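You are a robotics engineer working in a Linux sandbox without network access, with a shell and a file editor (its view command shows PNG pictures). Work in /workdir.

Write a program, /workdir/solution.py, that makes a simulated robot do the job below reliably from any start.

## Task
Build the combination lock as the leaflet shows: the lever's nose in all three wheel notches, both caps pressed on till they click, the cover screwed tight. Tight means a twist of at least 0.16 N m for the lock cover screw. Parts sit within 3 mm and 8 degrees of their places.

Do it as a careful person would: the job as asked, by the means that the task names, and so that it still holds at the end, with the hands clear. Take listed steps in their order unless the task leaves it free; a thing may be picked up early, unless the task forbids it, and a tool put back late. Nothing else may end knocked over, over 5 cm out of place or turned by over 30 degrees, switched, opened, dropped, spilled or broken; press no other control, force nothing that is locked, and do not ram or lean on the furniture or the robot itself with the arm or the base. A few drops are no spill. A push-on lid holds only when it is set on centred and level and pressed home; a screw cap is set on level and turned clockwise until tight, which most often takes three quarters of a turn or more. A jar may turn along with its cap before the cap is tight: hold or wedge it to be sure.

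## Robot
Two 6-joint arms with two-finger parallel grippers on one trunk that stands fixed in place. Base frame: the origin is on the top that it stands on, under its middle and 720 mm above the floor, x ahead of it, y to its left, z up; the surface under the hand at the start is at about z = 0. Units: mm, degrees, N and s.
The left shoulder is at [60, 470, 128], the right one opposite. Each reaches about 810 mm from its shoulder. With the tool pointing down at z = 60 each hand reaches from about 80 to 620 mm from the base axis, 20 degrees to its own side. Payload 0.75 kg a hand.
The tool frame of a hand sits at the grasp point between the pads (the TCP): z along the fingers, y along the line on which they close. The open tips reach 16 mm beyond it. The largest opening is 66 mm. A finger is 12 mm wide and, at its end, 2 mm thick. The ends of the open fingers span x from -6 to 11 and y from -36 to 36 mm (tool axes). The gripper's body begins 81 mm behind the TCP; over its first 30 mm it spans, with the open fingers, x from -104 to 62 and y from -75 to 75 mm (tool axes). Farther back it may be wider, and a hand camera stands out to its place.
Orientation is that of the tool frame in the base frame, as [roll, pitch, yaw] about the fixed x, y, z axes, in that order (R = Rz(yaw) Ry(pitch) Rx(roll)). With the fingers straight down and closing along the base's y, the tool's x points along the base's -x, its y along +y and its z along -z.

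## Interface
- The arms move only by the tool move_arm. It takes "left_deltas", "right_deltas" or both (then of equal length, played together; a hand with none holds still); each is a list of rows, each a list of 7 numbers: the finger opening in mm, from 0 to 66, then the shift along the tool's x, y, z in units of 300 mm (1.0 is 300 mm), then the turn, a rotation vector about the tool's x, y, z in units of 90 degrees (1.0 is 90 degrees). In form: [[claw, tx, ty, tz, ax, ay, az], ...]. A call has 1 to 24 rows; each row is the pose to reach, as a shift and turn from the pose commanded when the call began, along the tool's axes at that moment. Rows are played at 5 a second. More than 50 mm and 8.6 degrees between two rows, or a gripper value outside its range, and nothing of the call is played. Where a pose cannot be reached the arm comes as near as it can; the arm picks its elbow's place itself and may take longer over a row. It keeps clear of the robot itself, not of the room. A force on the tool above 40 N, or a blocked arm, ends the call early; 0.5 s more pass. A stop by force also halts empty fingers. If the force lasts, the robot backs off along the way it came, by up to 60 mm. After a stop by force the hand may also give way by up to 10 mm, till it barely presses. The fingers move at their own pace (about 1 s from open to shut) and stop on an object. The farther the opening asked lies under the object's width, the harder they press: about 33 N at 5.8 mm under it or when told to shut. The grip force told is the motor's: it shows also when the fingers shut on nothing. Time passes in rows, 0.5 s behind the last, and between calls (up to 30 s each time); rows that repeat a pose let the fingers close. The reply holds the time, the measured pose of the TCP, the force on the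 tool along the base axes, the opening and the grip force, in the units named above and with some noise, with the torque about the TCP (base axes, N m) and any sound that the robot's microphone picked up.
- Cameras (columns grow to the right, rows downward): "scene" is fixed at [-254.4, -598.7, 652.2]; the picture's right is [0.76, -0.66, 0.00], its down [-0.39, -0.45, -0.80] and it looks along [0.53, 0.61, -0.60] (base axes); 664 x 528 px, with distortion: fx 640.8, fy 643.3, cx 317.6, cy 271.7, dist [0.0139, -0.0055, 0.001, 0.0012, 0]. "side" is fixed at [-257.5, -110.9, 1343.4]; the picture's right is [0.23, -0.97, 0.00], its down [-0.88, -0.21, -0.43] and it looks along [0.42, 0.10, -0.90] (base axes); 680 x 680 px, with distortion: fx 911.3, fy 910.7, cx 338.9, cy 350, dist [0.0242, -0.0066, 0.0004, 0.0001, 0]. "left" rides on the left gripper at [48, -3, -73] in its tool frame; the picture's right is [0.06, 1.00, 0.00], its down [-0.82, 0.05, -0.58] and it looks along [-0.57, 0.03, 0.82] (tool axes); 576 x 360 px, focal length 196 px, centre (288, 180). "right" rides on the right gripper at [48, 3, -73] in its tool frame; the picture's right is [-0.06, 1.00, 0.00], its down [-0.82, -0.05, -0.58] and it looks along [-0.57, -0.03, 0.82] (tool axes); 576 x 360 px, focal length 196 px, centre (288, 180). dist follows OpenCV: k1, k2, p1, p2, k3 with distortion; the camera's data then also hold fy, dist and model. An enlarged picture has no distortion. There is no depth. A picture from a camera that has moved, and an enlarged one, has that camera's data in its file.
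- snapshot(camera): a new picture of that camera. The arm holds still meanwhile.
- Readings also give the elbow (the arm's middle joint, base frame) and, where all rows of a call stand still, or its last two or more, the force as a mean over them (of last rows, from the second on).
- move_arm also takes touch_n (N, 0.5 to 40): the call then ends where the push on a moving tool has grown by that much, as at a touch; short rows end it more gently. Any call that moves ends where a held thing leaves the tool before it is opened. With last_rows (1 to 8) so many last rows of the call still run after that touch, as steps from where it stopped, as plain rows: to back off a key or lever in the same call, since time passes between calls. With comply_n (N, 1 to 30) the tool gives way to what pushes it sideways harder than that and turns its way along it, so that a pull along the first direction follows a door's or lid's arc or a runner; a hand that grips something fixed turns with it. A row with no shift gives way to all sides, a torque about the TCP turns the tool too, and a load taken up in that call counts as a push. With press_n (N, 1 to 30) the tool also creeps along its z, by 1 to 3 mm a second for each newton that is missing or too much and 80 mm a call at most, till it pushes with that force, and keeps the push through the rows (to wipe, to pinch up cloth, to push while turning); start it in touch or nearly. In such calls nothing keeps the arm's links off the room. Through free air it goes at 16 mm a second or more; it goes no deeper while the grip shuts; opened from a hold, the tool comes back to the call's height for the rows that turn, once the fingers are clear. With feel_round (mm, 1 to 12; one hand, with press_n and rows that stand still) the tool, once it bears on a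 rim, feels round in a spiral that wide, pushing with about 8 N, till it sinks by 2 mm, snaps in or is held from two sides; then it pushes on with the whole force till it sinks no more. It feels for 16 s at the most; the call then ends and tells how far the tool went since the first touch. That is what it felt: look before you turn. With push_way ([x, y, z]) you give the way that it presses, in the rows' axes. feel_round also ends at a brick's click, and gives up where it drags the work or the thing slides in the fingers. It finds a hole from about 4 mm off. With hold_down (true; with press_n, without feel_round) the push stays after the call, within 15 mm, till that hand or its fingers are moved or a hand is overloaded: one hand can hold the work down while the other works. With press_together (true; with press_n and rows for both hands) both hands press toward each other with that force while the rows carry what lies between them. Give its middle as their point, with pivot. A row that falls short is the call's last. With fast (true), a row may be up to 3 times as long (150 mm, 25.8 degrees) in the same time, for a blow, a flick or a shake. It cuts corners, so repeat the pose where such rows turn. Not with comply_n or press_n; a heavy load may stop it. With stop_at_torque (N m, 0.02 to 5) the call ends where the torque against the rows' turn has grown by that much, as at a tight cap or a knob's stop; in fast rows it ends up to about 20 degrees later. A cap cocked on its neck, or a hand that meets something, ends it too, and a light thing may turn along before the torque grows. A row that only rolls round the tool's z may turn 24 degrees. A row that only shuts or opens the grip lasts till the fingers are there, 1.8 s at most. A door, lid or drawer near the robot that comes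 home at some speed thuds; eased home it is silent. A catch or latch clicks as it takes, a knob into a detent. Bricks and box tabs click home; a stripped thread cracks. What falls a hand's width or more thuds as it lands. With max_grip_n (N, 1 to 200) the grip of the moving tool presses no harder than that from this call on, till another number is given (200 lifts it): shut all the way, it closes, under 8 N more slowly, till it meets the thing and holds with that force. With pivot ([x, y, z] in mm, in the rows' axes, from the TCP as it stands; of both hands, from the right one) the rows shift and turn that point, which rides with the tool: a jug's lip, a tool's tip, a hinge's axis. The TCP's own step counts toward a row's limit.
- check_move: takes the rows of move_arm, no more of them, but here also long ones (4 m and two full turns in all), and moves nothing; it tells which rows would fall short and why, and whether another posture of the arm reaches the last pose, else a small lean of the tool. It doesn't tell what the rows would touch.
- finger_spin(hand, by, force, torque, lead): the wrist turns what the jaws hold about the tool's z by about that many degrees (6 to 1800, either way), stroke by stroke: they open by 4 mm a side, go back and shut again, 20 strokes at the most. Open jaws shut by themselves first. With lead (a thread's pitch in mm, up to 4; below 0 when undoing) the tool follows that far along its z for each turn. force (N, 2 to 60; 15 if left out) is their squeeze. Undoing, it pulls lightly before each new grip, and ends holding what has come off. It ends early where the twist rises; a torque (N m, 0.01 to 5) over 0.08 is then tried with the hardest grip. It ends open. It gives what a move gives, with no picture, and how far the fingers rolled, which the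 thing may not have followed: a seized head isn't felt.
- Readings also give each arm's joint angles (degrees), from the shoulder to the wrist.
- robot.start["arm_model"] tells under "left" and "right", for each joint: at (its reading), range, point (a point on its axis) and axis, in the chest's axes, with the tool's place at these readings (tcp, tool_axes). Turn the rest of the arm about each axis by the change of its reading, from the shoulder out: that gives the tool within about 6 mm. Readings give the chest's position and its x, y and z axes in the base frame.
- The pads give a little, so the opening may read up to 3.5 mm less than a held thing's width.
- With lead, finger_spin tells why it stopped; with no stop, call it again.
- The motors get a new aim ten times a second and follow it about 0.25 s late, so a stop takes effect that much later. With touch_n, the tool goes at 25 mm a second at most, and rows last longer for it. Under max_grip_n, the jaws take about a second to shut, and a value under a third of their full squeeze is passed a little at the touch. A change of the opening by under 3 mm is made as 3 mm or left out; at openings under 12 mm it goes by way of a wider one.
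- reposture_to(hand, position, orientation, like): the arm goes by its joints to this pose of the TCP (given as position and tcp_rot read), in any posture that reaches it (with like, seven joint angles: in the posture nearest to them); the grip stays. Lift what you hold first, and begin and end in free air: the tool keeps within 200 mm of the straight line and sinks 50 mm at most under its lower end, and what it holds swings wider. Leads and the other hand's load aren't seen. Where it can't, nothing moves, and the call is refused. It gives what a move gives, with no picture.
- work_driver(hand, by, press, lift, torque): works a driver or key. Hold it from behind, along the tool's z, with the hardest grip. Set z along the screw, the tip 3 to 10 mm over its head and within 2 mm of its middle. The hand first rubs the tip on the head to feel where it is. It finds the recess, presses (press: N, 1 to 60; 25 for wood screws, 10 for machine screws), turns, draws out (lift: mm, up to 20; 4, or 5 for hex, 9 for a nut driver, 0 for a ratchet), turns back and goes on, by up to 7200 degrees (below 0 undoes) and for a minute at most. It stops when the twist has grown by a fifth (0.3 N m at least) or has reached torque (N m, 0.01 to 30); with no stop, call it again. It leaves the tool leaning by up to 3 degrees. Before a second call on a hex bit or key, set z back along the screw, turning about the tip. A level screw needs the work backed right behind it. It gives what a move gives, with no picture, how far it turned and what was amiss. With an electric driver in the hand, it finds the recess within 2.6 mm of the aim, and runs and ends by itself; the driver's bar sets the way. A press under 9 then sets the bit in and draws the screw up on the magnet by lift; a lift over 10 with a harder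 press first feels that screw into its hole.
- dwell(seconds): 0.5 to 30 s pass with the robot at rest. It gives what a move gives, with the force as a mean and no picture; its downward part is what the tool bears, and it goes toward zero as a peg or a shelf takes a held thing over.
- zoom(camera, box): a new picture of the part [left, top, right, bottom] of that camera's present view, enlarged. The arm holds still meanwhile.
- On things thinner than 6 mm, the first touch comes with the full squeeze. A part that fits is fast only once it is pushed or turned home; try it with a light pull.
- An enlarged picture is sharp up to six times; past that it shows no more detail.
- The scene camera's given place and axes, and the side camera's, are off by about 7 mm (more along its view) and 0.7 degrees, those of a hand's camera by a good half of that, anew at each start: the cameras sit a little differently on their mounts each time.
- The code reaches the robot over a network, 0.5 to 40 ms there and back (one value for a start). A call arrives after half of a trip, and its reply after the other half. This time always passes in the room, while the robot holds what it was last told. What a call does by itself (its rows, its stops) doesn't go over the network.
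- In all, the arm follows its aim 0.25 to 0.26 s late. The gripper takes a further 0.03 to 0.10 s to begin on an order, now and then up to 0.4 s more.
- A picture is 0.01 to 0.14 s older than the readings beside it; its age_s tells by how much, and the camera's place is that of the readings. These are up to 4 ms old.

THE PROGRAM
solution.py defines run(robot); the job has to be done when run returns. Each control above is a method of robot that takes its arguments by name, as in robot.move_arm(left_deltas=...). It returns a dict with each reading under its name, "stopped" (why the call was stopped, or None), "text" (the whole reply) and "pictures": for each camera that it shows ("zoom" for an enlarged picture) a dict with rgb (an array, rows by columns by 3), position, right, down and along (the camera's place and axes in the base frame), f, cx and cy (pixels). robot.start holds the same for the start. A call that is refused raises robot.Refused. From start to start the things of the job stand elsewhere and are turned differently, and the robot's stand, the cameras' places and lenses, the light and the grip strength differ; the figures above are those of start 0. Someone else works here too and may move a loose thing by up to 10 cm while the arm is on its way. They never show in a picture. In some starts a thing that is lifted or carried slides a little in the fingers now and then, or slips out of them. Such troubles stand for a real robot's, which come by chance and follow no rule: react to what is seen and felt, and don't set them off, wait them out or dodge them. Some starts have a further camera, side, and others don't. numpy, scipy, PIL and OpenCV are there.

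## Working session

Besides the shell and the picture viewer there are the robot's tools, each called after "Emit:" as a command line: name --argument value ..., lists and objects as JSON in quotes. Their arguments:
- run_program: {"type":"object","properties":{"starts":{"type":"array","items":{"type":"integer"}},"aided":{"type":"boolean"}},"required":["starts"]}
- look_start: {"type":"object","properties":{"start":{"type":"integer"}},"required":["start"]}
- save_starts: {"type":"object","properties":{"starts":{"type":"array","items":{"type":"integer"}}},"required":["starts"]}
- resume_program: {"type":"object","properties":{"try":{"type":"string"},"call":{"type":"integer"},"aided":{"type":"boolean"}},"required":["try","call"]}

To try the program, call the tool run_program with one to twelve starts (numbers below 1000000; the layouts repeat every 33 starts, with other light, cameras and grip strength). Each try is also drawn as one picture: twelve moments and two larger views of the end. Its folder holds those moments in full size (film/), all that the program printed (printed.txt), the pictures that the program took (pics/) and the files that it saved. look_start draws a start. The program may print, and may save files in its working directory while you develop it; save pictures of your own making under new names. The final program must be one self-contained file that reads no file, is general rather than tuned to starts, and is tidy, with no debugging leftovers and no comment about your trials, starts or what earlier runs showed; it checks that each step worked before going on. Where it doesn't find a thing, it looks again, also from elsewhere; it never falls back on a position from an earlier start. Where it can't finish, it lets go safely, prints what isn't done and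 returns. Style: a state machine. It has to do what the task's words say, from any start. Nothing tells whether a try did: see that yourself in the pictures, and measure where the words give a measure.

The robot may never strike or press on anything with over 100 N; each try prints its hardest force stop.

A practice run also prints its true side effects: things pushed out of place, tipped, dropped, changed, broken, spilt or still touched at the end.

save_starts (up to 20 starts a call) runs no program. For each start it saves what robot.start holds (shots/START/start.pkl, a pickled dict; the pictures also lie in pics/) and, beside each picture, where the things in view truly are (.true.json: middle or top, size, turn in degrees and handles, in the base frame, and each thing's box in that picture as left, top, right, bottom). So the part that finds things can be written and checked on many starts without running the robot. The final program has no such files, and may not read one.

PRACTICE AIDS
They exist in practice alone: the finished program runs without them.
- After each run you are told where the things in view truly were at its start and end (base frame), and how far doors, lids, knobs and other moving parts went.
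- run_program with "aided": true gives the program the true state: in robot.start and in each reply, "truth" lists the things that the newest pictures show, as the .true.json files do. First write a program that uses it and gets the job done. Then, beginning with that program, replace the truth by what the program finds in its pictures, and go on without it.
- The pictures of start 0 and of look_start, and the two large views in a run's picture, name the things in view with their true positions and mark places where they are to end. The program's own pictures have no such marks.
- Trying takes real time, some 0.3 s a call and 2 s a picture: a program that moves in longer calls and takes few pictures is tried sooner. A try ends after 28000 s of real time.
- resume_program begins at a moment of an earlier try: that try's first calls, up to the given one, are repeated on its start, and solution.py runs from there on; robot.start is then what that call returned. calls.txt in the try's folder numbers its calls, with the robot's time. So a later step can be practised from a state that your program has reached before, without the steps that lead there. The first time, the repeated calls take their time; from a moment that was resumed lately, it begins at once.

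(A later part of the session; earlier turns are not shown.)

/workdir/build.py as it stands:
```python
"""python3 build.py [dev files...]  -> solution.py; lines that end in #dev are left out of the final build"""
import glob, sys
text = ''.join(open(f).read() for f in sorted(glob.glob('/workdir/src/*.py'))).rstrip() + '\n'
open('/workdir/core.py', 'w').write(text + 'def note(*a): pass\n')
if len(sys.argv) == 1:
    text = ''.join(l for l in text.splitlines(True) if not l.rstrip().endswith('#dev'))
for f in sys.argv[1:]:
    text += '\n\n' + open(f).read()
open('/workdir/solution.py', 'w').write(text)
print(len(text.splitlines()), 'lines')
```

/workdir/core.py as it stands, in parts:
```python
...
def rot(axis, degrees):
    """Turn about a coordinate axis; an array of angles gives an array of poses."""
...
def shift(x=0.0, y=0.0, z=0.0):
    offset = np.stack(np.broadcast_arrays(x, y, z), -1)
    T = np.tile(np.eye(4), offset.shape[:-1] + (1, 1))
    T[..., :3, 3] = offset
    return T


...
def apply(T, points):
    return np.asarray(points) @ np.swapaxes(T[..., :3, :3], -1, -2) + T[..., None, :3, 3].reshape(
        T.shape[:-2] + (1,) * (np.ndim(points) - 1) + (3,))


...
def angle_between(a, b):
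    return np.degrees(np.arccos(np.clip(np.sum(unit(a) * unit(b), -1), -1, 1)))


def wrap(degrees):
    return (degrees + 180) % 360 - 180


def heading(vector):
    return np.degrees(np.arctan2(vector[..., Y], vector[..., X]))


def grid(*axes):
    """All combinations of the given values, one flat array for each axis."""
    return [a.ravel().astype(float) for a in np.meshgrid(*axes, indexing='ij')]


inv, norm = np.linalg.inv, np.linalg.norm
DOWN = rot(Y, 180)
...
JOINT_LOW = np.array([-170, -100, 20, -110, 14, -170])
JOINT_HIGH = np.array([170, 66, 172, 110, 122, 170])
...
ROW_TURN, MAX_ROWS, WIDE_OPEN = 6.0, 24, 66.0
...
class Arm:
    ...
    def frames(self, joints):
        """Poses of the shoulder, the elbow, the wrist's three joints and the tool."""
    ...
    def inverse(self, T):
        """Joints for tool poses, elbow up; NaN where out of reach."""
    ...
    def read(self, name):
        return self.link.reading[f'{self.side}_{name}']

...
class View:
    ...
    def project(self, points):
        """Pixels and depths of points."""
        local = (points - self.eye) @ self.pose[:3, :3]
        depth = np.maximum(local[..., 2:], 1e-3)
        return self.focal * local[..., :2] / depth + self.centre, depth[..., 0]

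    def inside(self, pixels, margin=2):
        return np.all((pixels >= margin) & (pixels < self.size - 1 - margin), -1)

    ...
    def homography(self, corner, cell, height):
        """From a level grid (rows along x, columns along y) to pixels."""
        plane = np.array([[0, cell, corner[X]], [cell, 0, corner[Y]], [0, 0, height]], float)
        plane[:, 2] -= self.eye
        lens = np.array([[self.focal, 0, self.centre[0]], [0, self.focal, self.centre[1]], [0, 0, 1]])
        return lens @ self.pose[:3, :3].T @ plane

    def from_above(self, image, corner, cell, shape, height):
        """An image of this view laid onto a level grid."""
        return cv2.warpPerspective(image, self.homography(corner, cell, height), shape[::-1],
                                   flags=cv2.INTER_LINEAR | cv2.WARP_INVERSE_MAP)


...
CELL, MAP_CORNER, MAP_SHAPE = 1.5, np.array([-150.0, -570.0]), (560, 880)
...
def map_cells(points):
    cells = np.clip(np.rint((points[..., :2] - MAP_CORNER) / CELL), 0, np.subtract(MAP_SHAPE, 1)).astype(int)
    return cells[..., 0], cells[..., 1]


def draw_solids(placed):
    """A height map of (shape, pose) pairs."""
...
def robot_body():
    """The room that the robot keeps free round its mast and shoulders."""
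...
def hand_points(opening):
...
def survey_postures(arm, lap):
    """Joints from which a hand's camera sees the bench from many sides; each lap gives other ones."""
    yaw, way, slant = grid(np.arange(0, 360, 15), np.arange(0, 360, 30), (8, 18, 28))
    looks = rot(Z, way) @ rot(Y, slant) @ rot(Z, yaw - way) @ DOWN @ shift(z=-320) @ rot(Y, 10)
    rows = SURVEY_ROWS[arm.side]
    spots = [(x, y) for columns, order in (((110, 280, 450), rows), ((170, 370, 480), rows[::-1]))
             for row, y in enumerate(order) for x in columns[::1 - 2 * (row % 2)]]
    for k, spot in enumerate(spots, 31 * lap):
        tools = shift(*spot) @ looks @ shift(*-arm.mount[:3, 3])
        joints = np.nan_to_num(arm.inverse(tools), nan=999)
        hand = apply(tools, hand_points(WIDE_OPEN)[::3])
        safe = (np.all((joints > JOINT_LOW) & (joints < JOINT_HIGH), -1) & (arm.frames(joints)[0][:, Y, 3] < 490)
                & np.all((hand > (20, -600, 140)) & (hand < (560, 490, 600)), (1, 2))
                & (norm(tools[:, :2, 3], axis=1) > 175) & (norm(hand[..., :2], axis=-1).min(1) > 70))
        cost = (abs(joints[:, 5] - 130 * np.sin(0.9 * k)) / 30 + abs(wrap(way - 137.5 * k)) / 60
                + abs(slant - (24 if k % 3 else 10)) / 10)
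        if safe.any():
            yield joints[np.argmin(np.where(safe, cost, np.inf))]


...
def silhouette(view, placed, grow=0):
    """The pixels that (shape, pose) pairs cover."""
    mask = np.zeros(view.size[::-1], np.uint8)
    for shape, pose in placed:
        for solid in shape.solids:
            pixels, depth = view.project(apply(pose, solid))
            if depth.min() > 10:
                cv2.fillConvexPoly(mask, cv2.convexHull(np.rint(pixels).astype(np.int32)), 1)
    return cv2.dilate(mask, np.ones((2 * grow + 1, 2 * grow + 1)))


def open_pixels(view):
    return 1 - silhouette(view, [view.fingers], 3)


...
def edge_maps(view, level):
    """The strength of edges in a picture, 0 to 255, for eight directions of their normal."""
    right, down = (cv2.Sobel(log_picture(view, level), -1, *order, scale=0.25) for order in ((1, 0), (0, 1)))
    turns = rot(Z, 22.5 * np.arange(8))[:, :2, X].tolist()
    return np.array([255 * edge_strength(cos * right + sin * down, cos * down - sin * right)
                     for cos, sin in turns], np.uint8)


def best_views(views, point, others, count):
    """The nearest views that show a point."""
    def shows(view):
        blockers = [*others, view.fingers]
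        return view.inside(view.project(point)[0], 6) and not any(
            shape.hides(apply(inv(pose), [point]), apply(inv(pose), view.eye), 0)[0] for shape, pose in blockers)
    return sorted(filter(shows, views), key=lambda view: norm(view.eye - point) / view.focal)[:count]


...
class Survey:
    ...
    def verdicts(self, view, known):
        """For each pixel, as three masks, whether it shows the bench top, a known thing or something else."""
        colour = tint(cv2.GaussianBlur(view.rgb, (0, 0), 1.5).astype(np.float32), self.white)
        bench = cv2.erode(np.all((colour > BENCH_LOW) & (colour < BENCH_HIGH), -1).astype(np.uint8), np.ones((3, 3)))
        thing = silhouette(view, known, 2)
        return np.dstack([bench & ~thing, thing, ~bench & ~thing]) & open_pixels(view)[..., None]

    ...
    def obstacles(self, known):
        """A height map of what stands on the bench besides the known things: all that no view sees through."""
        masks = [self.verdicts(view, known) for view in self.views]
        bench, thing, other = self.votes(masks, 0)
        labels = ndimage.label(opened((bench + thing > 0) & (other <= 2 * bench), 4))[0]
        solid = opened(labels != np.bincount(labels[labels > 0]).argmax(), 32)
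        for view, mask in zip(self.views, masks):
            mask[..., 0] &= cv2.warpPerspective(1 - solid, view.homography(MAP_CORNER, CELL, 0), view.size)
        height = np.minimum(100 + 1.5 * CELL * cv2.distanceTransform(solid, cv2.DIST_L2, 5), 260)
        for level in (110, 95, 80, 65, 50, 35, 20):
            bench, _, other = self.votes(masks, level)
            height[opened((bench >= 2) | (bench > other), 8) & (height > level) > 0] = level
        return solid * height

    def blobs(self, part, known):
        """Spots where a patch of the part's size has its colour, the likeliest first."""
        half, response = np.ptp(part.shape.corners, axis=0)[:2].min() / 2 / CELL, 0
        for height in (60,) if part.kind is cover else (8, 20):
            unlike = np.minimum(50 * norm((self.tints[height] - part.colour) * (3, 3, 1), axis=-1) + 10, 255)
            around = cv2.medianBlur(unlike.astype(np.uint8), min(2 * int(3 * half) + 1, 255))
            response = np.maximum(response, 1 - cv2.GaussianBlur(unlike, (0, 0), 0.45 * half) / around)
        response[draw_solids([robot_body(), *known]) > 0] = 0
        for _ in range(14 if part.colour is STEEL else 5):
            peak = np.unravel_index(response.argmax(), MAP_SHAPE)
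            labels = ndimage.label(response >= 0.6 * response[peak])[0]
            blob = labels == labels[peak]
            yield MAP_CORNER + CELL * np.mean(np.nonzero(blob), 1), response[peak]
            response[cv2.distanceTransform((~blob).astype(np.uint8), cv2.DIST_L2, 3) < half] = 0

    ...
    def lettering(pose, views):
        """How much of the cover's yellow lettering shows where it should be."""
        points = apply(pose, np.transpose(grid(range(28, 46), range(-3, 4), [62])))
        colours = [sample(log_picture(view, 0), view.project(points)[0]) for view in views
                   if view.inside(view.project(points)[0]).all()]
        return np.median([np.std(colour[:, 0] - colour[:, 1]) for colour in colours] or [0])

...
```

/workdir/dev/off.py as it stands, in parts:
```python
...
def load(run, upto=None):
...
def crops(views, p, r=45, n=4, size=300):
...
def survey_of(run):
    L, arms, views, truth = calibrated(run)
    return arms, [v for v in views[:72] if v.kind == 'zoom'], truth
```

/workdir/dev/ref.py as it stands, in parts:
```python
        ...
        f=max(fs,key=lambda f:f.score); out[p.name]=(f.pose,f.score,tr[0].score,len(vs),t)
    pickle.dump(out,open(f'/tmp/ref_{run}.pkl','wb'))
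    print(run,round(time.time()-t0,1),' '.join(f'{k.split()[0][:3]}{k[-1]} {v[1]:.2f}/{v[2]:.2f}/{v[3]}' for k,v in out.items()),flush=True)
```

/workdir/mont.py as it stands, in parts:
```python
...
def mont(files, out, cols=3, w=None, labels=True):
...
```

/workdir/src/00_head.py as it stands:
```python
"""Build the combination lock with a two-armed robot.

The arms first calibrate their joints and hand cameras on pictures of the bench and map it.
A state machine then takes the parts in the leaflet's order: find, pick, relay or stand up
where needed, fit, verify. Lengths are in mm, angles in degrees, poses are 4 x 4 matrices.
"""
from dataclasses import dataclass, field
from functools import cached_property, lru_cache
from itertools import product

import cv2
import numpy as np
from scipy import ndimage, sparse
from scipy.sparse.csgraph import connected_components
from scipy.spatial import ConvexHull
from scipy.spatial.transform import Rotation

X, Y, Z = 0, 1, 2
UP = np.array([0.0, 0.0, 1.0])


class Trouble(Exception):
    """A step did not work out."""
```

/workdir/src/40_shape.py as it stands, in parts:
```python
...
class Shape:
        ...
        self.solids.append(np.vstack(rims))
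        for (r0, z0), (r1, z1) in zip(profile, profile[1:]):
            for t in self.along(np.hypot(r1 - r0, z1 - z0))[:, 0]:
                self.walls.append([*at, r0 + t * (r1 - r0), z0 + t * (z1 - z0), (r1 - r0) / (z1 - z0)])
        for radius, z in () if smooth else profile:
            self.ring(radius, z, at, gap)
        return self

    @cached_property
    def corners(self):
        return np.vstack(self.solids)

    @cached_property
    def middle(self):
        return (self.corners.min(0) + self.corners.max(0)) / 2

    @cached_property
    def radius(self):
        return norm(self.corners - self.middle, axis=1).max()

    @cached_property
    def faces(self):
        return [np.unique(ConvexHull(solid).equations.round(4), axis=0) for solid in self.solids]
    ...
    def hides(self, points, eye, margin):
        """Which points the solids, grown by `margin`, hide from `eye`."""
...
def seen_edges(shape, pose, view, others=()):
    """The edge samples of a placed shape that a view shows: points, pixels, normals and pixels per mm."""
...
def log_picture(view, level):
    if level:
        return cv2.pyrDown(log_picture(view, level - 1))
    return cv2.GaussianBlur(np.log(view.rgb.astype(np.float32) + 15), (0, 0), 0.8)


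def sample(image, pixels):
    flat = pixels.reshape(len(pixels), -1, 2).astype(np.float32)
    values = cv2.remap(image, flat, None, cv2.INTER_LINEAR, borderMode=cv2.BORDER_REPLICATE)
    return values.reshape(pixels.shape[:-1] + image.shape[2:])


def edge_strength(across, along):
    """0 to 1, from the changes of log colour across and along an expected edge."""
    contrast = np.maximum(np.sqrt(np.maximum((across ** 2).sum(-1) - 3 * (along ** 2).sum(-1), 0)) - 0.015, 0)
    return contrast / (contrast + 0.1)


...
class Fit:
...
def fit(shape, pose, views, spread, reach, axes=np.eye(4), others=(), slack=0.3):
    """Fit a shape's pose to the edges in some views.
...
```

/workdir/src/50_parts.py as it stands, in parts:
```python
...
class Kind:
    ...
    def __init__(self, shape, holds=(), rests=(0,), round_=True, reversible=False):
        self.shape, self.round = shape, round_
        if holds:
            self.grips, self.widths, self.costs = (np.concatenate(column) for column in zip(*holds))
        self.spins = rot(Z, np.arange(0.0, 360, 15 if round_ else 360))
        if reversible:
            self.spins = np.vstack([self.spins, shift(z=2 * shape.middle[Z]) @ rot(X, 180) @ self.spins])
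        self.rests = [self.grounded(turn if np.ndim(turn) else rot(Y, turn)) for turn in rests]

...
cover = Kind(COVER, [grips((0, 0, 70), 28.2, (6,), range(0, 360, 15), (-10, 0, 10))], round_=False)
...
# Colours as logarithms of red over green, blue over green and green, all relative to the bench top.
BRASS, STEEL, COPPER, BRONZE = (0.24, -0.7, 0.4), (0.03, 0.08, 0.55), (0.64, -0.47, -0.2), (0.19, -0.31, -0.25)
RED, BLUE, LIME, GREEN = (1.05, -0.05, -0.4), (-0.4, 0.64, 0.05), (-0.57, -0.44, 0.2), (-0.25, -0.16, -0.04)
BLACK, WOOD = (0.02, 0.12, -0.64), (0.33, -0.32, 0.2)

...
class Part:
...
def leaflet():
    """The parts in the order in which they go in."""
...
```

View /workdir/pics/m1.png

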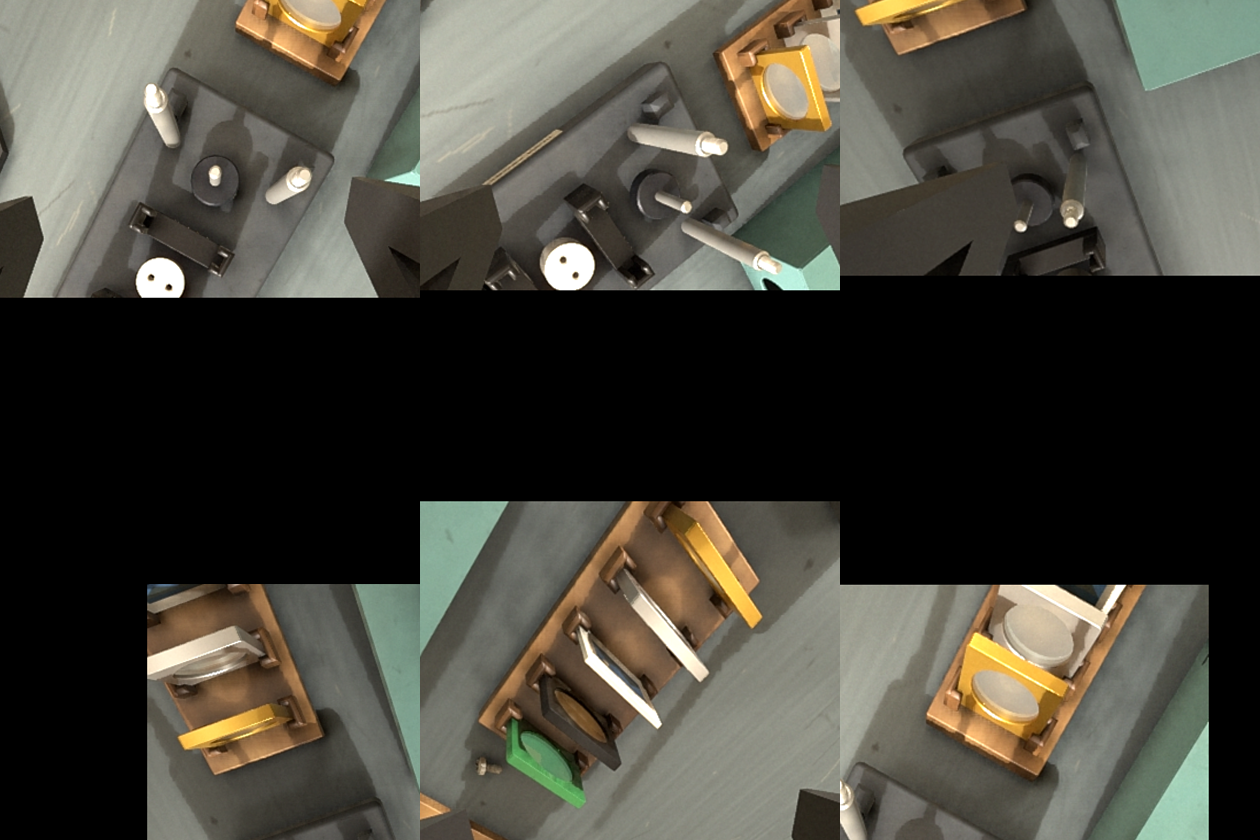

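```bash
cd /workdir && cat > /tmp/c3.py <<'EOF'
from dev.off import *
for run in RUNS[::2]:
    arms,views,truth=survey_of(run); T=[];P=[]
    tab=np.transpose(grid(range(60,190,5),range(-300,330,5),[0.])); pap=np.transpose(grid(range(570,640,4),range(0,200,4),[0.]))
    for v in views:
        o=open_pixels(v); g=cv2.GaussianBlur(v.rgb,(0,0),1.5)
        for pts,out in ((tab,T),(pap,P)):
            px,d=v.project(pts); px=px[v.inside(px)&(d>50)].astype(int); px=px[o[px[:,1],px[:,0]]>0]
            if len(px)>200: out.append(np.percentile(g[px[:,1],px[:,0],1],90))
    print(run,'table p90 per view: med %.0f max %.0f'%(np.median(T),max(T)),' paper p90: min %.0f med %.0f'%(min(P),np.median(P)))
EOF
./py -W ignore /tmp/c3.py
```

```text
026_start2 table p90 per view: med 118 max 134  paper p90: min 189 med 195
026_start5 table p90 per view: med 154 max 177  paper p90: min 161 med 232
026_start10 table p90 per view: med 123 max 158  paper p90: min 162 med 182
026_start14 table p90 per view: med 114 max 150  paper p90: min 174 med 176
026_start16 table p90 per view: med 108 max 118  paper p90: min 172 med 182
026_start18 table p90 per view: med 114 max 139  paper p90: min 158 med 158
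008_start0 table p90 per view: med 120 max 154  paper p90: min 183 med 192
008_start3 table p90 per view: med 109 max 140  paper p90: min 200 med 202
008_start8 table p90 per view: med 134 max 181  paper p90: min 232 med 251
008_start11 table p90 per view: med 128 max 159  paper p90: min 206 med 209
008_start19 table p90 per view: med 118 max 143  paper p90: min 193 med 204
008_start22 table p90 per view: med 112 max 127  paper p90: min 169 med 174
```

```bash
cd /workdir && cat > src/70_bench.py <<'EOF'
# ---------------------------------------------------------------- the survey of the bench

SURVEY_ROWS = {'left': (80, 230, 380, 540), 'right': (-40, -180, -310)}
SURVEY_COLUMNS = (90, 270, 450), (130, 340, 490)
SURVEY_BOX = np.array([0.25, 0, 0.75, 0.5])     # the part of the picture above the fingers
BENCH_LOW, BENCH_HIGH = (-0.11, -0.16, -0.75), (0.13, 0.16, 0.5)
PEG_SHOULDER, BACK_ROW, WALL = 18.0, 440.0, 1000.0


def survey_postures(arm, lap):
    """Joints from which a hand's camera sees the bench from many sides; each lap gives other ones."""
    yaw, way, slant = grid(np.arange(0, 360, 15), np.arange(0, 360, 30), (8, 18, 28))
    looks = rot(Z, way) @ rot(Y, slant) @ rot(Z, yaw - way) @ DOWN @ shift(z=-320) @ rot(Y, 10)
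    rows = SURVEY_ROWS[arm.side]
    spots = [(x, y) for columns, order in zip(SURVEY_COLUMNS, (rows, rows[::-1]))
             for row, y in enumerate(order) for x in columns[::1 - 2 * (row % 2)]]
    for k, spot in enumerate(spots, 31 * lap):
        tools = shift(*spot) @ looks @ shift(*-arm.mount[:3, 3])
        joints = np.nan_to_num(arm.inverse(tools), nan=999)
        hand = apply(tools, hand_points(WIDE_OPEN)[::3])
        safe = (np.all((joints > JOINT_LOW) & (joints < JOINT_HIGH), -1) & (arm.frames(joints)[0][:, Y, 3] < 490)
                & np.all((hand > (20, -600, 140)) & (hand < (560, 490, 600)), (1, 2))
                & (norm(tools[:, :2, 3], axis=1) > 175) & (norm(hand[..., :2], axis=-1).min(1) > 70))
        cost = (abs(joints[:, 5] - 130 * np.sin(0.9 * k)) / 30 + abs(wrap(way - 137.5 * k)) / 60
                + abs(slant - (24 if k % 3 else 10)) / 10)
        if safe.any():
            yield joints[np.argmin(np.where(safe, cost, np.inf))]


def parking(arm):
    return shift(300, -380 * arm.sign, 230) @ rot(Z, 25 * arm.sign) @ DOWN


def silhouette(view, placed, grow):
    """The pixels that (shape, pose) pairs cover."""
    mask = np.zeros(view.size[::-1], np.uint8)
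    for shape, pose in placed:
        for solid in shape.solids:
            pixels, depth = view.project(apply(pose, solid))
            if depth.min() > 10:
                cv2.fillConvexPoly(mask, cv2.convexHull(np.rint(pixels).astype(np.int32)), 1)
    return cv2.dilate(mask, np.ones((2 * grow + 1, 2 * grow + 1)))


def open_pixels(view):
    return 1 - silhouette(view, [view.fingers], 3)


def mosaic(views, height):
    """The median of all views laid onto the map at a height; NaN where under two see it."""
    layers = np.full((*MAP_SHAPE, 3, len(views)), 255, np.uint8)
    count = np.zeros(MAP_SHAPE, int)
    for k, view in enumerate(views):
        laid = view.from_above(np.dstack([view.rgb, 255 * open_pixels(view)]), MAP_CORNER, CELL, MAP_SHAPE, height)
        seen = laid[..., 3] == 255
        layers[seen, :, k] = laid[seen, :3]
        count += seen
    layers.sort(kind='stable')
    middle = [np.take_along_axis(layers, index[..., None, None], 3)[..., 0] for index in ((count - 1) // 2, count // 2)]
    return np.where(count[..., None] >= 2, np.mean(middle, 0, np.float32), np.nan)


def tint(rgb, white):
    red, green, blue = np.moveaxis(np.log((rgb + 4) / (white + 4), dtype=np.float32), -1, 0)
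    return np.stack([red - green, blue - green, green], -1)


def reshaped(mask, operation, deep, wide):
    """A mask on the map, opened or closed with an oval of this size."""
    oval = cv2.getStructuringElement(cv2.MORPH_ELLIPSE, (int(wide / CELL) | 1, int(deep / CELL) | 1))
    return cv2.morphologyEx(mask.astype(np.uint8), operation, oval)


@lru_cache(maxsize=48)
def edge_maps(view, level):
    """The strength of edges in a picture, 0 to 255, for eight directions of their normal."""
    right, down = (cv2.Sobel(log_picture(view, level), -1, *order, scale=0.25) for order in ((1, 0), (0, 1)))
    turns = rot(Z, 22.5 * np.arange(8))[:, :2, X].tolist()
    return np.array([255 * edge_strength(cos * right + sin * down, cos * down - sin * right)
                     for cos, sin in turns], np.uint8)


def best_views(views, point, others, count):
    """The nearest views that show a point."""
    def shows(view):
        return view.inside(view.project(point)[0], 6) and not any(
            shape.hides(apply(inv(pose), [point]), apply(inv(pose), view.eye), 0)[0]
            for shape, pose in [*others, view.fingers])
    return sorted(filter(shows, views), key=lambda view: norm(view.eye - point) / view.focal)[:count]


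def search(kind, spot, floors, views, others):
    """For each way a thing can lie, the pose near a spot in which its edges match the views best."""
    shape, trials = kind.shape, []
    span = shape.grain * np.arange(-5, 6)
    offsets = np.transpose(grid(span, span, np.subtract(floors, np.mean(floors))))
    for rest in kind.rests:
        upright = kind.round and abs(rest[Z, Z]) > 0.999
        for turn in [0] if upright else np.arange(0, 360, 15 if shape.radius < 25 else 7.5):
            pose = shift(*spot, np.mean(floors)) @ rot(Z, turn) @ rest
            middle, total, count = apply(pose, shape.middle), np.zeros(len(offsets)), 0
            for view in views:
                _, pixels, normals, scale = seen_edges(shape, pose, view, others)
                if len(pixels) > 6:
                    level = int(np.clip(np.log2(shape.grain * scale.mean()), 0, 4))
                    maps, few = edge_maps(view, level), slice(None, None, len(pixels) // 80 + 1)
                    moved = pixels[few, None] + view.project(middle + offsets)[0] - view.project(middle)[0]
                    column, row = np.clip(np.rint(moved / 2 ** level), 0, np.array(maps.shape[:0:-1]) - 1).astype(int).T
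                    total += maps[np.rint(heading(normals[few]) / 22.5).astype(int) % 8, row, column].sum(1) / 255
                    count += len(moved)
            trials.append(Fit(shift(*offsets[total.argmax()]) @ pose, total.max() / (count + 20), count))
    return sorted(trials, key=lambda trial: -trial.score)


def lettering(pose, views):
    """How much of the cover's yellow lettering shows where it should be."""
    points = apply(pose, np.transpose(grid(range(28, 46), range(-3, 4), [62])))
    colours = [sample(log_picture(view, 0), view.project(points)[0]) for view in views
               if view.inside(view.project(points)[0]).all()]
    return np.median([np.std(colour[:, 0] - colour[:, 1]) for colour in colours] or [0])


def examine(kind, spot, floor, views, others):
    """The best pose of a thing near a spot, on a floor given as a height map."""
    shape, on_pegs = kind.shape, kind in (wheel, spacer, disc)
    floors = np.unique(floor[map_cells(spot + np.transpose(grid((-6, 6), (-6, 6))))])
    floors = np.r_[floors, [PEG_SHOULDER] * bool(on_pegs and floors.max())] - 0.3
    middle = np.r_[spot, floors.max() + apply(kind.rests[0], shape.middle)[Z] + 2]
    others = [(other, pose) for other, pose in others
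              if norm(apply(pose, other.middle) - middle) < other.radius + shape.radius + 40]
    views = best_views(views, middle, others, 7)
    trials = search(kind, spot, floors, views, others)
    if len(views) < 2 or trials[0].score < 0.2:
        return Fit(None)

    def refine(pose, reach, tilt=0.1, lift=0.7):
        return fit(shape, pose, views, (reach, reach, lift, tilt, tilt, 8), reach, others=others)

    fits = [refine(trial.pose, shape.grain) for trial in trials[:3] if trial.score >= 0.85 * trials[0].score]
    if kind is cover:
        return refine(max((fits[0].pose, fits[0].pose @ rot(Z, 180)), key=lambda pose: lettering(pose, views)), 3)
    if not kind.round and not on_pegs:
        fits.append(refine(shift(*2 * middle[:2]) @ rot(Z, 180) @ fits[0].pose, 2 * shape.grain))
    best = max(fits, key=lambda found: found.score)
    if not on_pegs and np.ptp(floor[map_cells(apply(best.pose, shape.corners))]) > 0:
        leaning = refine(refine(best.pose, 3.5, 12, 4).pose, 2.5, 8, 3)
        if leaning.score > best.score + 0.05:
            return leaning
    return best


class Survey:
    """Pictures of the whole bench, and what can be found in them."""

    def __init__(self, views):
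        self.views = views
        mosaics = {height: mosaic(views, height) for height in (8, 20, 60)}
        near = mosaics[8][map_cells(np.transpose(grid(range(30, 480, 6), range(-250, 450, 6))))]
        hues = tint(near, np.ones(3))[:, :2]
        self.white = np.median(near[norm(hues - np.nanmedian(hues, 0), axis=1) < 0.1], 0)
        self.tints = {height: np.nan_to_num(tint(rgb, self.white)) for height, rgb in mosaics.items()}

    def verdicts(self, view, known):
        """For each pixel, as three masks, whether it shows the bench top, a known thing or something else."""
        colour = tint(cv2.GaussianBlur(view.rgb, (0, 0), 1.5).astype(np.float32), self.white)
        bench = cv2.erode(np.all((colour > BENCH_LOW) & (colour < BENCH_HIGH), -1).astype(np.uint8), np.ones((3, 3)))
        thing = silhouette(view, known, 2)
        return np.dstack([bench & ~thing, thing, ~bench & ~thing]) & open_pixels(view)[..., None]

    def votes(self, masks, level):
        laid = [view.from_above(mask, MAP_CORNER, CELL, MAP_SHAPE, level) for view, mask in zip(self.views, masks)]
        return np.moveaxis(sum(laid), -1, 0)

    def obstacles(self, known):
        """A height map of what stands on the bench besides the known things: all that no view sees through.

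        What lies behind anything wide at the back is taken to rise like the leaflet, and the left edge is a wall.
        """
        masks = [self.verdicts(view, known) for view in self.views]
        bench, thing, other = self.votes(masks, 0)
        labels = ndimage.label(reshaped((bench + thing > 0) & (other <= 2 * bench), cv2.MORPH_OPEN, 4, 4))[0]
        taken = labels != np.bincount(labels[labels > 0]).argmax()
        fence = reshaped(reshaped(taken, cv2.MORPH_OPEN, 4, 80), cv2.MORPH_CLOSE, 4, 150)
        fence[:map_cells(np.array([BACK_ROW, 0]))[X]] = 0
        solid = reshaped(taken, cv2.MORPH_OPEN, 32, 32) | np.maximum.accumulate(fence)
        for view, mask in zip(self.views, masks):
            mask[..., 0] &= cv2.warpPerspective(1 - solid, view.homography(MAP_CORNER, CELL, 0), view.size)
        height = np.minimum(100 + 1.5 * CELL * cv2.distanceTransform(solid, cv2.DIST_L2, 5), 260)
        for level in (110, 95, 80, 65, 50, 35, 20):
            bench, _, other = self.votes(masks, level)
            height[(reshaped((bench >= 2) | (bench > other), cv2.MORPH_OPEN, 8, 8) > 0) & (height > level)] = level
        height = solid * cv2.dilate(solid * height, np.ones((9, 9)))
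        (near, far), (left, _) = map_cells(np.array([[220, 420], [BACK_ROW, 420]]))
        height[:, left + int(np.median(np.c_[solid[near:far, left:], np.ones(far - near)].argmax(1))):] = WALL
        return height

    def blobs(self, part, taken):
        """Spots where a patch of the part's size has its colour, the likeliest first."""
        half, response = np.ptp(part.shape.corners, axis=0)[:2].min() / 2 / CELL, 0
        for height in (60,) if part.kind is cover else (8, 20):
            unlike = np.minimum(50 * norm((self.tints[height] - part.colour) * (3, 3, 1), axis=-1) + 10, 255)
            around = cv2.medianBlur(unlike.astype(np.uint8), min(2 * int(3 * half) + 1, 255))
            response = np.maximum(response, 1 - cv2.GaussianBlur(unlike, (0, 0), 0.45 * half) / around)
        response[taken] = 0
        while response.max() > 0.1:
            peak = np.unravel_index(response.argmax(), MAP_SHAPE)
            labels = ndimage.label(response >= 0.6 * response[peak])[0]
            blob = labels == labels[peak]
            yield MAP_CORNER + CELL * np.mean(np.nonzero(blob), 1), response[peak]
            response[cv2.distanceTransform((~blob).astype(np.uint8), cv2.DIST_L2, 3) < half] = 0

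    def find(self, part, floor, others, obstacles=0):
        """Look for a part on a floor, clear of other things; gives its pose or None."""
        taken = draw_solids([robot_body(), *others]) + obstacles > 0
        best, merit = None, part.kind.least_score
        self.log = [] #dev
        for spot, likeness in islice(self.blobs(part, taken), 12):
            if 1.2 * likeness < merit or merit > 0.55:
                break
            found = examine(part.kind, spot, floor, self.views, others)
            self.log.append((spot, likeness, found.score, found.pose)) #dev
            if found.score * (likeness / 0.6) ** 0.3 > merit and found.seen > 60:
                best, merit = found.pose, found.score * (likeness / 0.6) ** 0.3
        return best


EOF
python3 - <<'EOF'
import os; os.chdir('/workdir')
s=open('src/40_shape.py').read()
s=s.replace('''    @cached_property
    def faces(self):''','''    @cached_property
    def grain(self):
        """The step in which its place is searched."""
        return max(1.3, self.radius / 14)

    @cached_property
    def faces(self):''')
open('src/40_shape.py','w').write(s)
s=open('src/00_head.py').read().replace("import product","import islice, product"); open('src/00_head.py','w').write(s)
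s=open('src/50_parts.py').read().replace("        self.shape, self.round = shape, round_\n","        self.shape, self.round, self.least_score = shape, round_, 0.15\n")
s=s.replace("BRASS, STEEL, COPPER, BRONZE = (0.24, -0.7, 0.4), (0.03, 0.08, 0.55), (0.64, -0.47, -0.2), (0.19, -0.31, -0.25)","BRASS, STEEL, COPPER, BRONZE = (0.29, -0.8, 0.4), (0.08, -0.02, 0.55), (0.69, -0.57, -0.2), (0.24, -0.42, -0.25)")
s=s.replace("RED, BLUE, LIME, GREEN = (1.05, -0.05, -0.4), (-0.4, 0.64, 0.05), (-0.57, -0.44, 0.2), (-0.25, -0.16, -0.04)","RED, BLUE, LIME, GREEN = (1.1, -0.15, -0.4), (-0.35, 0.54, 0.05), (-0.52, -0.54, 0.2), (-0.2, -0.26, -0.04)")
s=s.replace("BLACK, WOOD = (0.02, 0.12, -0.64), (0.33, -0.32, 0.2)","BLACK, WOOD = (0.07, 0.02, -0.64), (0.36, -0.42, 0.2)")
open('src/50_parts.py','w').write(s)
EOF
python3 build.py; cat > dev/det.py <<'EOF'
"""offline detection test"""
from dev.off import *
from collections import defaultdict
runs=RUNS[int(sys.argv[1])::2] if sys.argv[1] in '01' else sys.argv[1:]
for run in runs:
    arms,views,truth=survey_of(run); R=pickle.load(open(f'/tmp/ref_{run}.pkl','rb')); t0=time.time()
    S=Survey(views); t1=time.time()
    things=[Part('base',base,BRONZE),Part('tray',tray,WOOD),Part('board',board,WOOD),Part('driver',driver,RED)]+leaflet()
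    things=things[:3]+sorted(things[3:],key=lambda p:-p.shape.radius)
    ground,loose=[],[]; line=[]; out={}; obst=0; cols={}
    for p in things:
        t=time.time(); fl=p.kind in (tray,board)
        if p.kind is bolt: obst=S.obstacles(ground+loose)
        T=S.find(p,draw_solids([] if fl else ground),loose+(ground if fl else []),obst)
        if T is None: line.append(f'{p.name}:NONE'); continue
        p.pose=T; (ground if fl else loose).append(p.placed); out[p.name]=T
        refs=[v for k,v in R.items() if k.rstrip(' 123')==p.name.rstrip(' 123')]; e=''
        if refs:
            r=min(refs,key=lambda v:norm(apply(v[0],p.shape.middle)-p.middle)); d=norm(apply(r[0],p.shape.middle)-p.middle)
            a=angle_between(r[0][:3,2],p.pose[:3,2]) if p.kind.round else angle_between(r[0][:3,0],p.pose[:3,0])
            if p.kind is cover: a=abs(wrap(heading(T[:3,0])-r[4]['yaw']))
            if p.kind in (spring,spacer): a=min(a,180-a)
            if d>1.5 or a>6: e=f' !!d{d:.0f}a{a:.0f}t{angle_between(p.pose[:3,2],UP):.0f}'
        k=[i for i,l in enumerate(S.log) if l[3] is T][0]; others=[l for l in S.log if l[3] is not T]
        rival=max([l[2] for l in others],default=0); sc=S.log[k][2]
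        if k or e or sc<.45 or rival>.6*sc: line.append(f'{p.name[:3]}{p.name[-1]}#{k}/{len(S.log)} L{S.log[k][1]*100:.0f} s{sc*100:.0f}'+(f'>{rival*100:.0f}' if others else '')+e)
        mask=cv2.erode((draw_solids([p.placed])>0).astype('uint8'),np.ones((3,3)))>0; cols[p.name]=np.median(S.tints[60 if p.kind is cover else 20 if p.middle[2]>12 else 8][mask],0)
    pickle.dump((out,obst,cols),open(f'/tmp/det_{run}.pkl','wb'))
    print(run,'%.0fs'%(time.time()-t0),' | '.join(line),flush=True)
EOF
./py -W ignore dev/det.py 0 > /tmp/o0 2>&1 & ./py -W ignore dev/det.py 1 > /tmp/o1 2>&1; wait; cat /tmp/o0 /tmp/o1
```

```text
1481 lines
Still running in the background as job /tmp/bash_jobs.1000/f7dcd41a5a6c (pid 5959).
```

```bash
sleep 45; cat /tmp/o0 /tmp/o1
```

```text
026_start2 55s tray#1/2 L59 s72>43 | covr#0/1 L58 s59 !!d0a180t0 | bolt#2/11 L56 s47>29 | levr#0/9 L76 s46>35 | scr1#10/12 L51 s42>34 !!d391a99t76 | scr2#11/12 L49 s43>34 !!d391a115t76
026_start5 49s tray#1/2 L57 s79>38 | bolt#4/12 L46 s30>29 !!d607a175t0 | levp#0/1 L72 s56 !!d2a0t180 | sprg#2/3 L55 s62>30 !!d304a90t90 | scr1#2/12 L53 s28>44 !!d420a152t76 | scr2#3/12 L53 s29>44 !!d408a152t76
026_start10 41s tray#1/2 L57 s74>44 | covr#0/1 L55 s62 !!d0a179t0 | bolt#6/7 L56 s60>26 | stel#1/2 L51 s71>0 | sprg#9/12 L51 s34>33 !!d264a90t90 | scr1#3/12 L64 s27>25 !!d413a115t76 | scr2#7/12 L53 s25>22 !!d449a111t76
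026_start14 56s tray#1/2 L58 s73>30 | bolt#3/5 L55 s53>23 | levr#1/8 L60 s49>34 | sprg#7/12 L54 s32>37 !!d486a90t90 | scr1#4/12 L56 s40>34 !!d276a77t76 | scr2#8/12 L48 s34>30 !!d160a34t76
026_start16 41s tray#1/2 L59 s69>48 | bolt#1/7 L67 s53>27 | levp#0/1 L69 s43 | sprg#3/12 L57 s32>41 !!d618a90t90 | scr1#2/12 L57 s28>28 !!d441a26t76 | scr2#2/12 L55 s29>28 !!d439a30t76
026_start18 35s tray#1/2 L59 s70>48 | bolt#2/3 L59 s59>24 | sprg#4/12 L54 s44>74 !!d580a90t90 | scr1#9/12 L47 s44>30 | scr2#3/12 L56 s30>29 !!d261a44t76
008_start0 38s tray#1/2 L59 s73>42 | drir#0/4 L66 s37>19 | bolt#8/9 L47 s66>32 | plur#0/1 L76 s61 !!d3a180t0 | sprg#3/12 L60 s39>71 !!d598a90t90 | scr1#9/12 L52 s26>67 !!d551a111t76 | scr2#1/12 L66 s24>67 !!d347a59t76
008_start3 62s tray#1/2 L56 s77>45 | bolt#1/12 L62 s33>26 !!d4a0t0 | levr#2/12 L58 s40>43 !!d12a90t0 | sprg#11/12 L43 s49>42 | scr1#5/12 L54 s37>27 !!d332a104t180 | scr2#6/12 L52 s33>28 !!d329a104t180
008_start8 59s boad#0/3 L58 s32>13 | covr#0/1 L58 s58 !!d0a179t0 | bolt#0/1 L66 s62 !!d10a11t13 | steel wheel:NONE | copl#5/12 L36 s24>18 !!d164a32t0 | plur#1/2 L75 s60>32 | spa3#5/12 L23 s22>20 !!d6a0t0 | sprg#7/12 L43 s36>52 !!d617a0t90 | scr1#9/12 L38 s39>55 !!d203a82t76 | scr2#9/12 L38 s38>55
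008_start11 54s tray#1/2 L57 s75>37 | drir#9/10 L19 s46>32 | plur#3/4 L65 s60>40 | sprg#2/3 L56 s67>21 | scr1#6/12 L48 s31>29 !!d79a104t180 | scr2#3/12 L52 s29>26 !!d114a2t76
008_start19 107s tray#1/2 L60 s76>37 | drir#3/12 L34 s24>25 | bolt#3/6 L53 s50>24 | levr#1/8 L68 s45>30 | plur#0/8 L73 s48>62 | sprg#5/12 L52 s49>39 !!d432a90t90 | scr1#7/12 L51 s50>39 | scr2#5/12 L53 s39>26 !!d346a104t76
026_start4 39s tray#1/2 L58 s72>41 | bolt#2/3 L68 s53>21 | dric#1/2 L59 s61>0 | plur#3/8 L55 s55>42 !!d3a180t180 | spa1#0/1 L56 s65 !!d6a0t0 | sprg#10/12 L52 s52>36 !!d194a90t90 | scr1#9/12 L56 s28>26 !!d377a140t76 | scr2#9/12 L55 s29>26 !!d385a138t76
026_start6 53s tray#1/2 L58 s72>44 | drir#0/4 L66 s35>21 | bolt#1/7 L59 s52>21 | plur#2/3 L76 s58>37 | scr1#7/12 L53 s36>23 | scr2#2/12 L56 s23>22 !!d227a112t76
026_start12 49s tray#1/2 L58 s76>33 | drir#0/4 L64 s40>18 | covr#0/1 L58 s59 !!d0a180t0 | bolt#6/7 L47 s63>27 | levr#2/3 L61 s58>17 | sprg#2/12 L57 s36>45 !!d502a90t90 | scr1#3/12 L56 s35>34 !!d242a83t76 | scr2#7/12 L54 s35>34 !!d249a84t76
026_start15 46s tray#1/2 L60 s79>45 | bolt#4/7 L49 s57>21 | plur#7/8 L47 s67>51 !!d259a180t180 | sprg#9/12 L47 s32>30 !!d275a90t90 | scr1#4/12 L53 s40>25 | scr2#1/12 L60 s24>25 !!d274a151t76
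026_start17 53s tray#1/2 L59 s78>38 | covr#0/1 L58 s63 !!d0a180t0 | bolt#6/9 L48 s54>33 | plur#0/1 L75 s60 !!d3a180t180 | sprg#7/12 L44 s52>38 !!d324a90t90 | scr1#4/12 L49 s42>36 | scr2#4/12 L49 s36>26 !!d374a106t76
026_start21 51s boad#0/6 L59 s24>15 | drir#2/8 L57 s23>23 | bolt#2/3 L60 s58>17 | stel#1/2 L53 s68>0 | plur#1/2 L72 s62>33 | spacer 1:NONE | spacer 2:NONE | spacer 3:NONE | posp#0/2 L77 s29>27 !!d71a90t90 | sprg#4/12 L45 s36>67 !!d668a90t90 | scr1#3/12 L49 s45>30 | scr2#1/12 L68 s30>26 !!d252a111t76
008_start1 49s tray#1/2 L58 s77>41 | drir#5/6 L20 s41>25 | bolt#4/5 L31 s56>30 | plur#5/8 L63 s52>44 !!d3a180t0 | posp#0/3 L75 s47>26 !!d1a179t90 | sprg#7/8 L42 s61>43 | scr1#3/12 L51 s29>36 !!d456a118t76 | scr2#3/12 L51 s26>36 !!d456a110t76
008_start7 36s tray#1/2 L59 s65>41 | bolt#4/6 L48 s58>23 | sprg#4/12 L49 s35>52 !!d532a90t90 | scr1#9/12 L39 s47>32 | scr2#10/12 L38 s32>24 !!d332a99t76
008_start9 69s drir#0/11 L61 s21>26 | bolt#3/7 L52 s47>24 | levr#0/5 L81 s48>34 | plur#0/1 L74 s56 !!d3a180t0 | sprg#9/12 L50 s55>45 | scr1#7/12 L54 s30>27 !!d456a11t76 | scr2#1/12 L61 s27>27 !!d757a28t76
008_start13 57s tray#1/2 L58 s71>43 | drir#0/5 L72 s30>19 | covr#0/1 L61 s55 !!d0a180t0 | bolt#9/10 L36 s64>27 | stel#1/2 L54 s73>13 | plur#2/3 L64 s57>30 | sprg#1/12 L60 s39>28 !!d445a90t90 | scr1#7/12 L46 s38>32 | scr2#4/12 L50 s32>25 !!d350a126t76
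008_start20 47s tray#1/2 L59 s73>44 | sprg#8/10 L46 s55>81 !!d195a90t90 | scr1#2/12 L55 s48>63 !!d159a135t76 | scr2#3/12 L49 s30>63 !!d389a71t76
```

```bash
cd /workdir && cat > /tmp/c4.py <<'EOF'
from dev.off import *
ims=[]
for run in sys.argv[1:]:
    arms,views,truth=survey_of(run); R=pickle.load(open(f'/tmp/ref_{run}.pkl','rb')); out,H,cols=pickle.load(open(f'/tmp/det_{run}.pkl','rb'))
    S=Survey(views); things={p.name:p for p in [Part('base',base,BRONZE),Part('tray',tray,WOOD),Part('board',board,WOOD),Part('driver',driver,RED)]+leaflet()}
    loose=[(things[k].shape,T) for k,T in out.items() if things[k].kind not in (tray,board,screw,spring)]
    m=np.nan_to_num(mosaic(views,8)); im=np.clip(m*100/S.white,0,255).astype('uint8')[...,::-1]
    col=cv2.applyColorMap(np.clip(H*1.6,0,255).astype('uint8'),cv2.COLORMAP_JET); im=np.where(H[...,None]>0,(im*.6+col*.4).astype('uint8'),im)
    im=im[::-1,::-1].copy()
    for k,T in out.items():
        if things[k].kind in (screw,spring): continue
        for s in things[k].shape.solids:
            i,j=map_cells(apply(T,s)); cv2.polylines(im,[cv2.convexHull(np.c_[879-j,559-i].astype(np.int32))],True,(0,255,0))
    for k,(spot,l) in enumerate(islice(S.blobs(things['screw 1'],draw_solids([robot_body(),*loose])+H>0),25)):
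        i,j=map_cells(spot); cv2.circle(im,(879-j,559-i),9,(0,255,255),1); cv2.putText(im,str(k),(879-j+9,559-i),0,.45,(0,255,255),1)
    ims.append(im[40:])
mont(ims,'pics/m1.png',2)
EOF
./py -W ignore /tmp/c4.py 026_start10 008_start8 026_start21 008_start19
```

```text
(no output)
```

View /workdir/pics/m1.png

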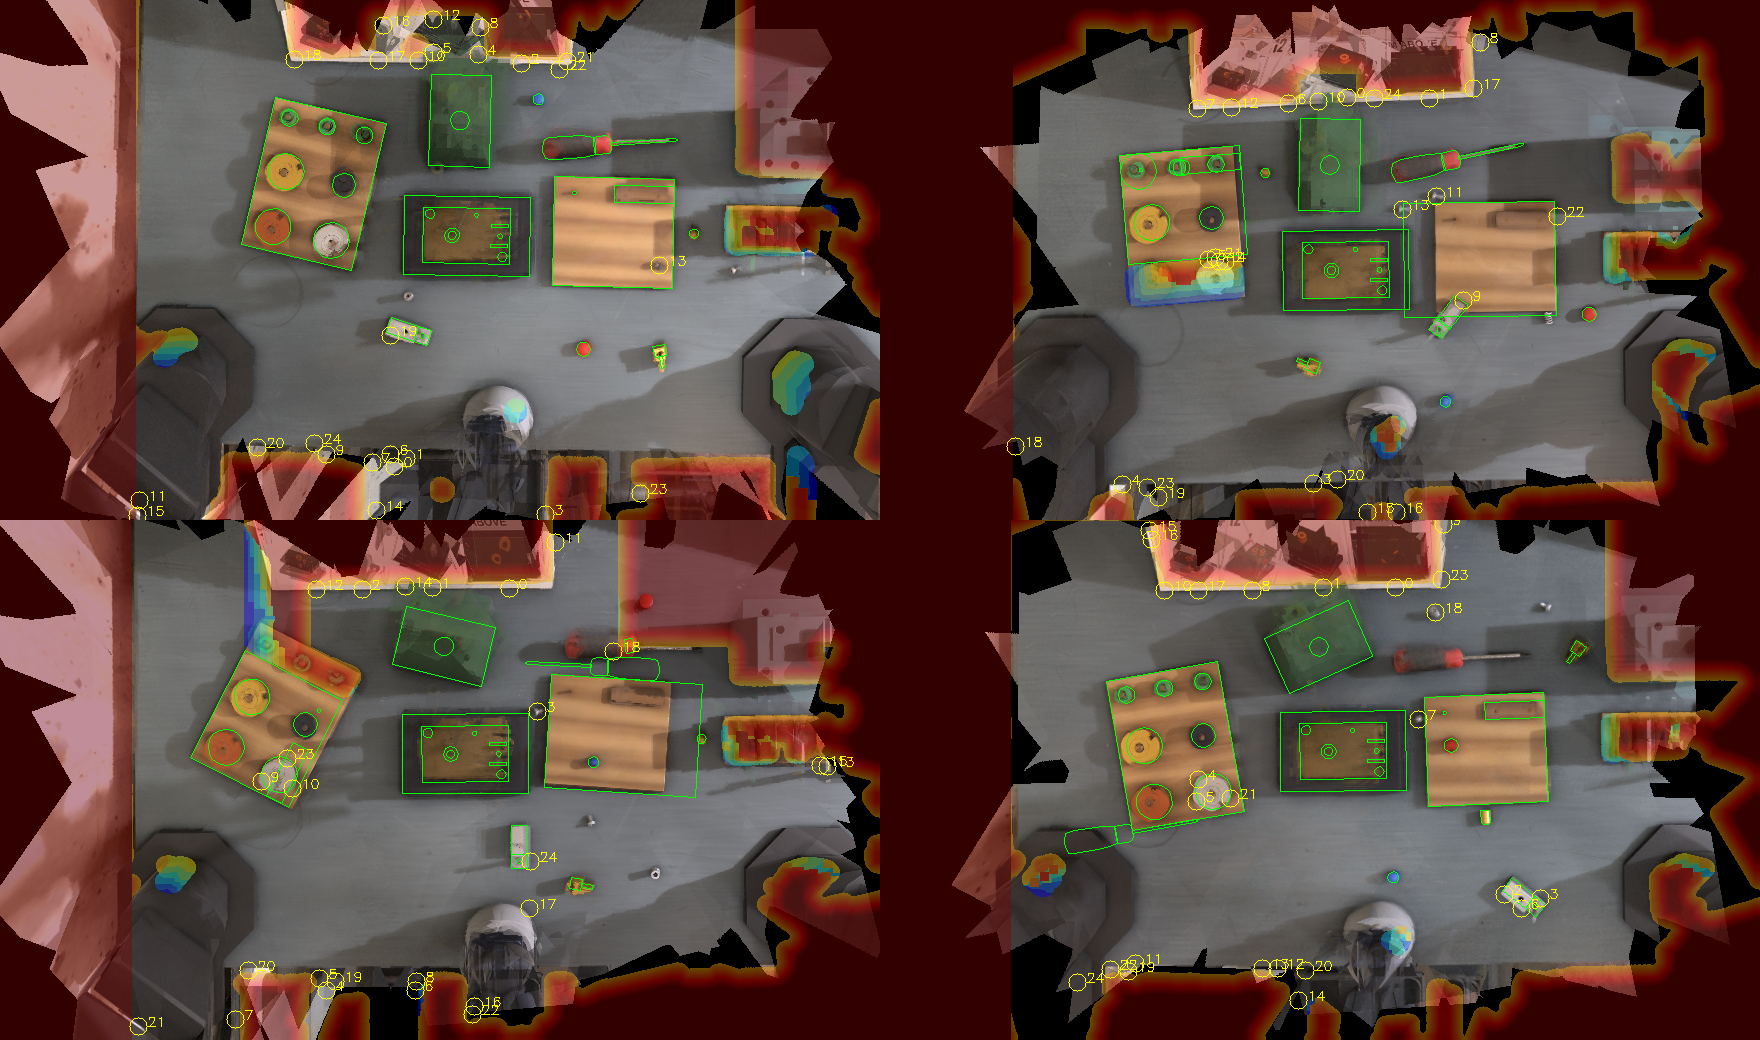

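```bash
cd /workdir && cat > /tmp/c5.py <<'EOF'
from dev.off import *
ims=[]
for run,k in (('008_start20','post cap'),('008_start1','post cap'),('026_start16','lever cap'),('008_start19','plunger'),('008_start3','lever'),('008_start3','bolt')):
    arms,views,truth=survey_of(run); R=pickle.load(open(f'/tmp/ref_{run}.pkl','rb')); p=[q for q in leaflet() if q.name==k][0]
    ims+=crops(views,apply(R[k][0],p.shape.middle),r=p.shape.radius*1.5,n=6,size=200); print(R[k][4])
mont(ims,'pics/m1.png',6)
for run in RUNS[:8]:
    arms,views,truth=survey_of(run); R=pickle.load(open(f'/tmp/ref_{run}.pkl','rb')); T=R['cover'][0]; vs=best_views(views,apply(T,(0,0,41)),[],7)
    print(run,R['cover'][4]['yaw'],round(heading(T[:3,0])),lettering(T,vs),lettering(T@rot(Z,180),vs))
EOF
./py -W ignore /tmp/c5.py
```

```text
{'name': 'post cap', 'centre': [338.0, -63.0, 6.0], 'size': [21.0, 21.0, 12.0], 'yaw': -36.0, 'tilt': 180, 'foot_top_z': [0.0, 13.0]}
{'name': 'post cap', 'centre': [351.0, -84.0, 10.0], 'size': [21.0, 21.0, 12.0], 'yaw': 4.0, 'tilt': 90, 'foot_top_z': [-3.0, 23.0]}
{'name': 'lever cap', 'centre': [383.0, 18.0, 8.0], 'size': [16.0, 16.0, 12.0], 'yaw': 90.0, 'tilt': 90, 'foot_top_z': [-4.0, 19.0]}
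{'name': 'relock plunger', 'centre': [176.0, -162.0, 7.0], 'size': [14.0, 13.0, 22.0], 'yaw': 92.0, 'tilt': 90, 'foot_top_z': [0.0, 13.0]}
{'name': 'lock lever', 'centre': [268.0, -260.0, 22.0], 'size': [35.0, 18.0, 23.0], 'yaw': -71.0, 'tilt': 0, 'foot_top_z': [10.0, 33.0]}
{'name': 'lock bolt', 'centre': [500.0, -217.0, 18.0], 'size': [65.0, 24.0, 36.0], 'yaw': 144.0, 'tilt': 0, 'foot_top_z': [0.0, 37.0]}
026_start2 -168.0 -167 0.01758671 0.01770912
026_start4 -100.0 -101 0.01280387 0.012261765
026_start5 -90.0 -90 0.01426301 0.011097543
026_start6 -86.0 -86 0.017322805 0.014893135
026_start10 179.0 -2 0.017654251 0.01643883
026_start12 -116.0 -116 0.01603856 0.018097848
026_start14 -92.0 -92 0.01586587 0.011117149
026_start15 76.0 75 0.024513977 0.012642636
```

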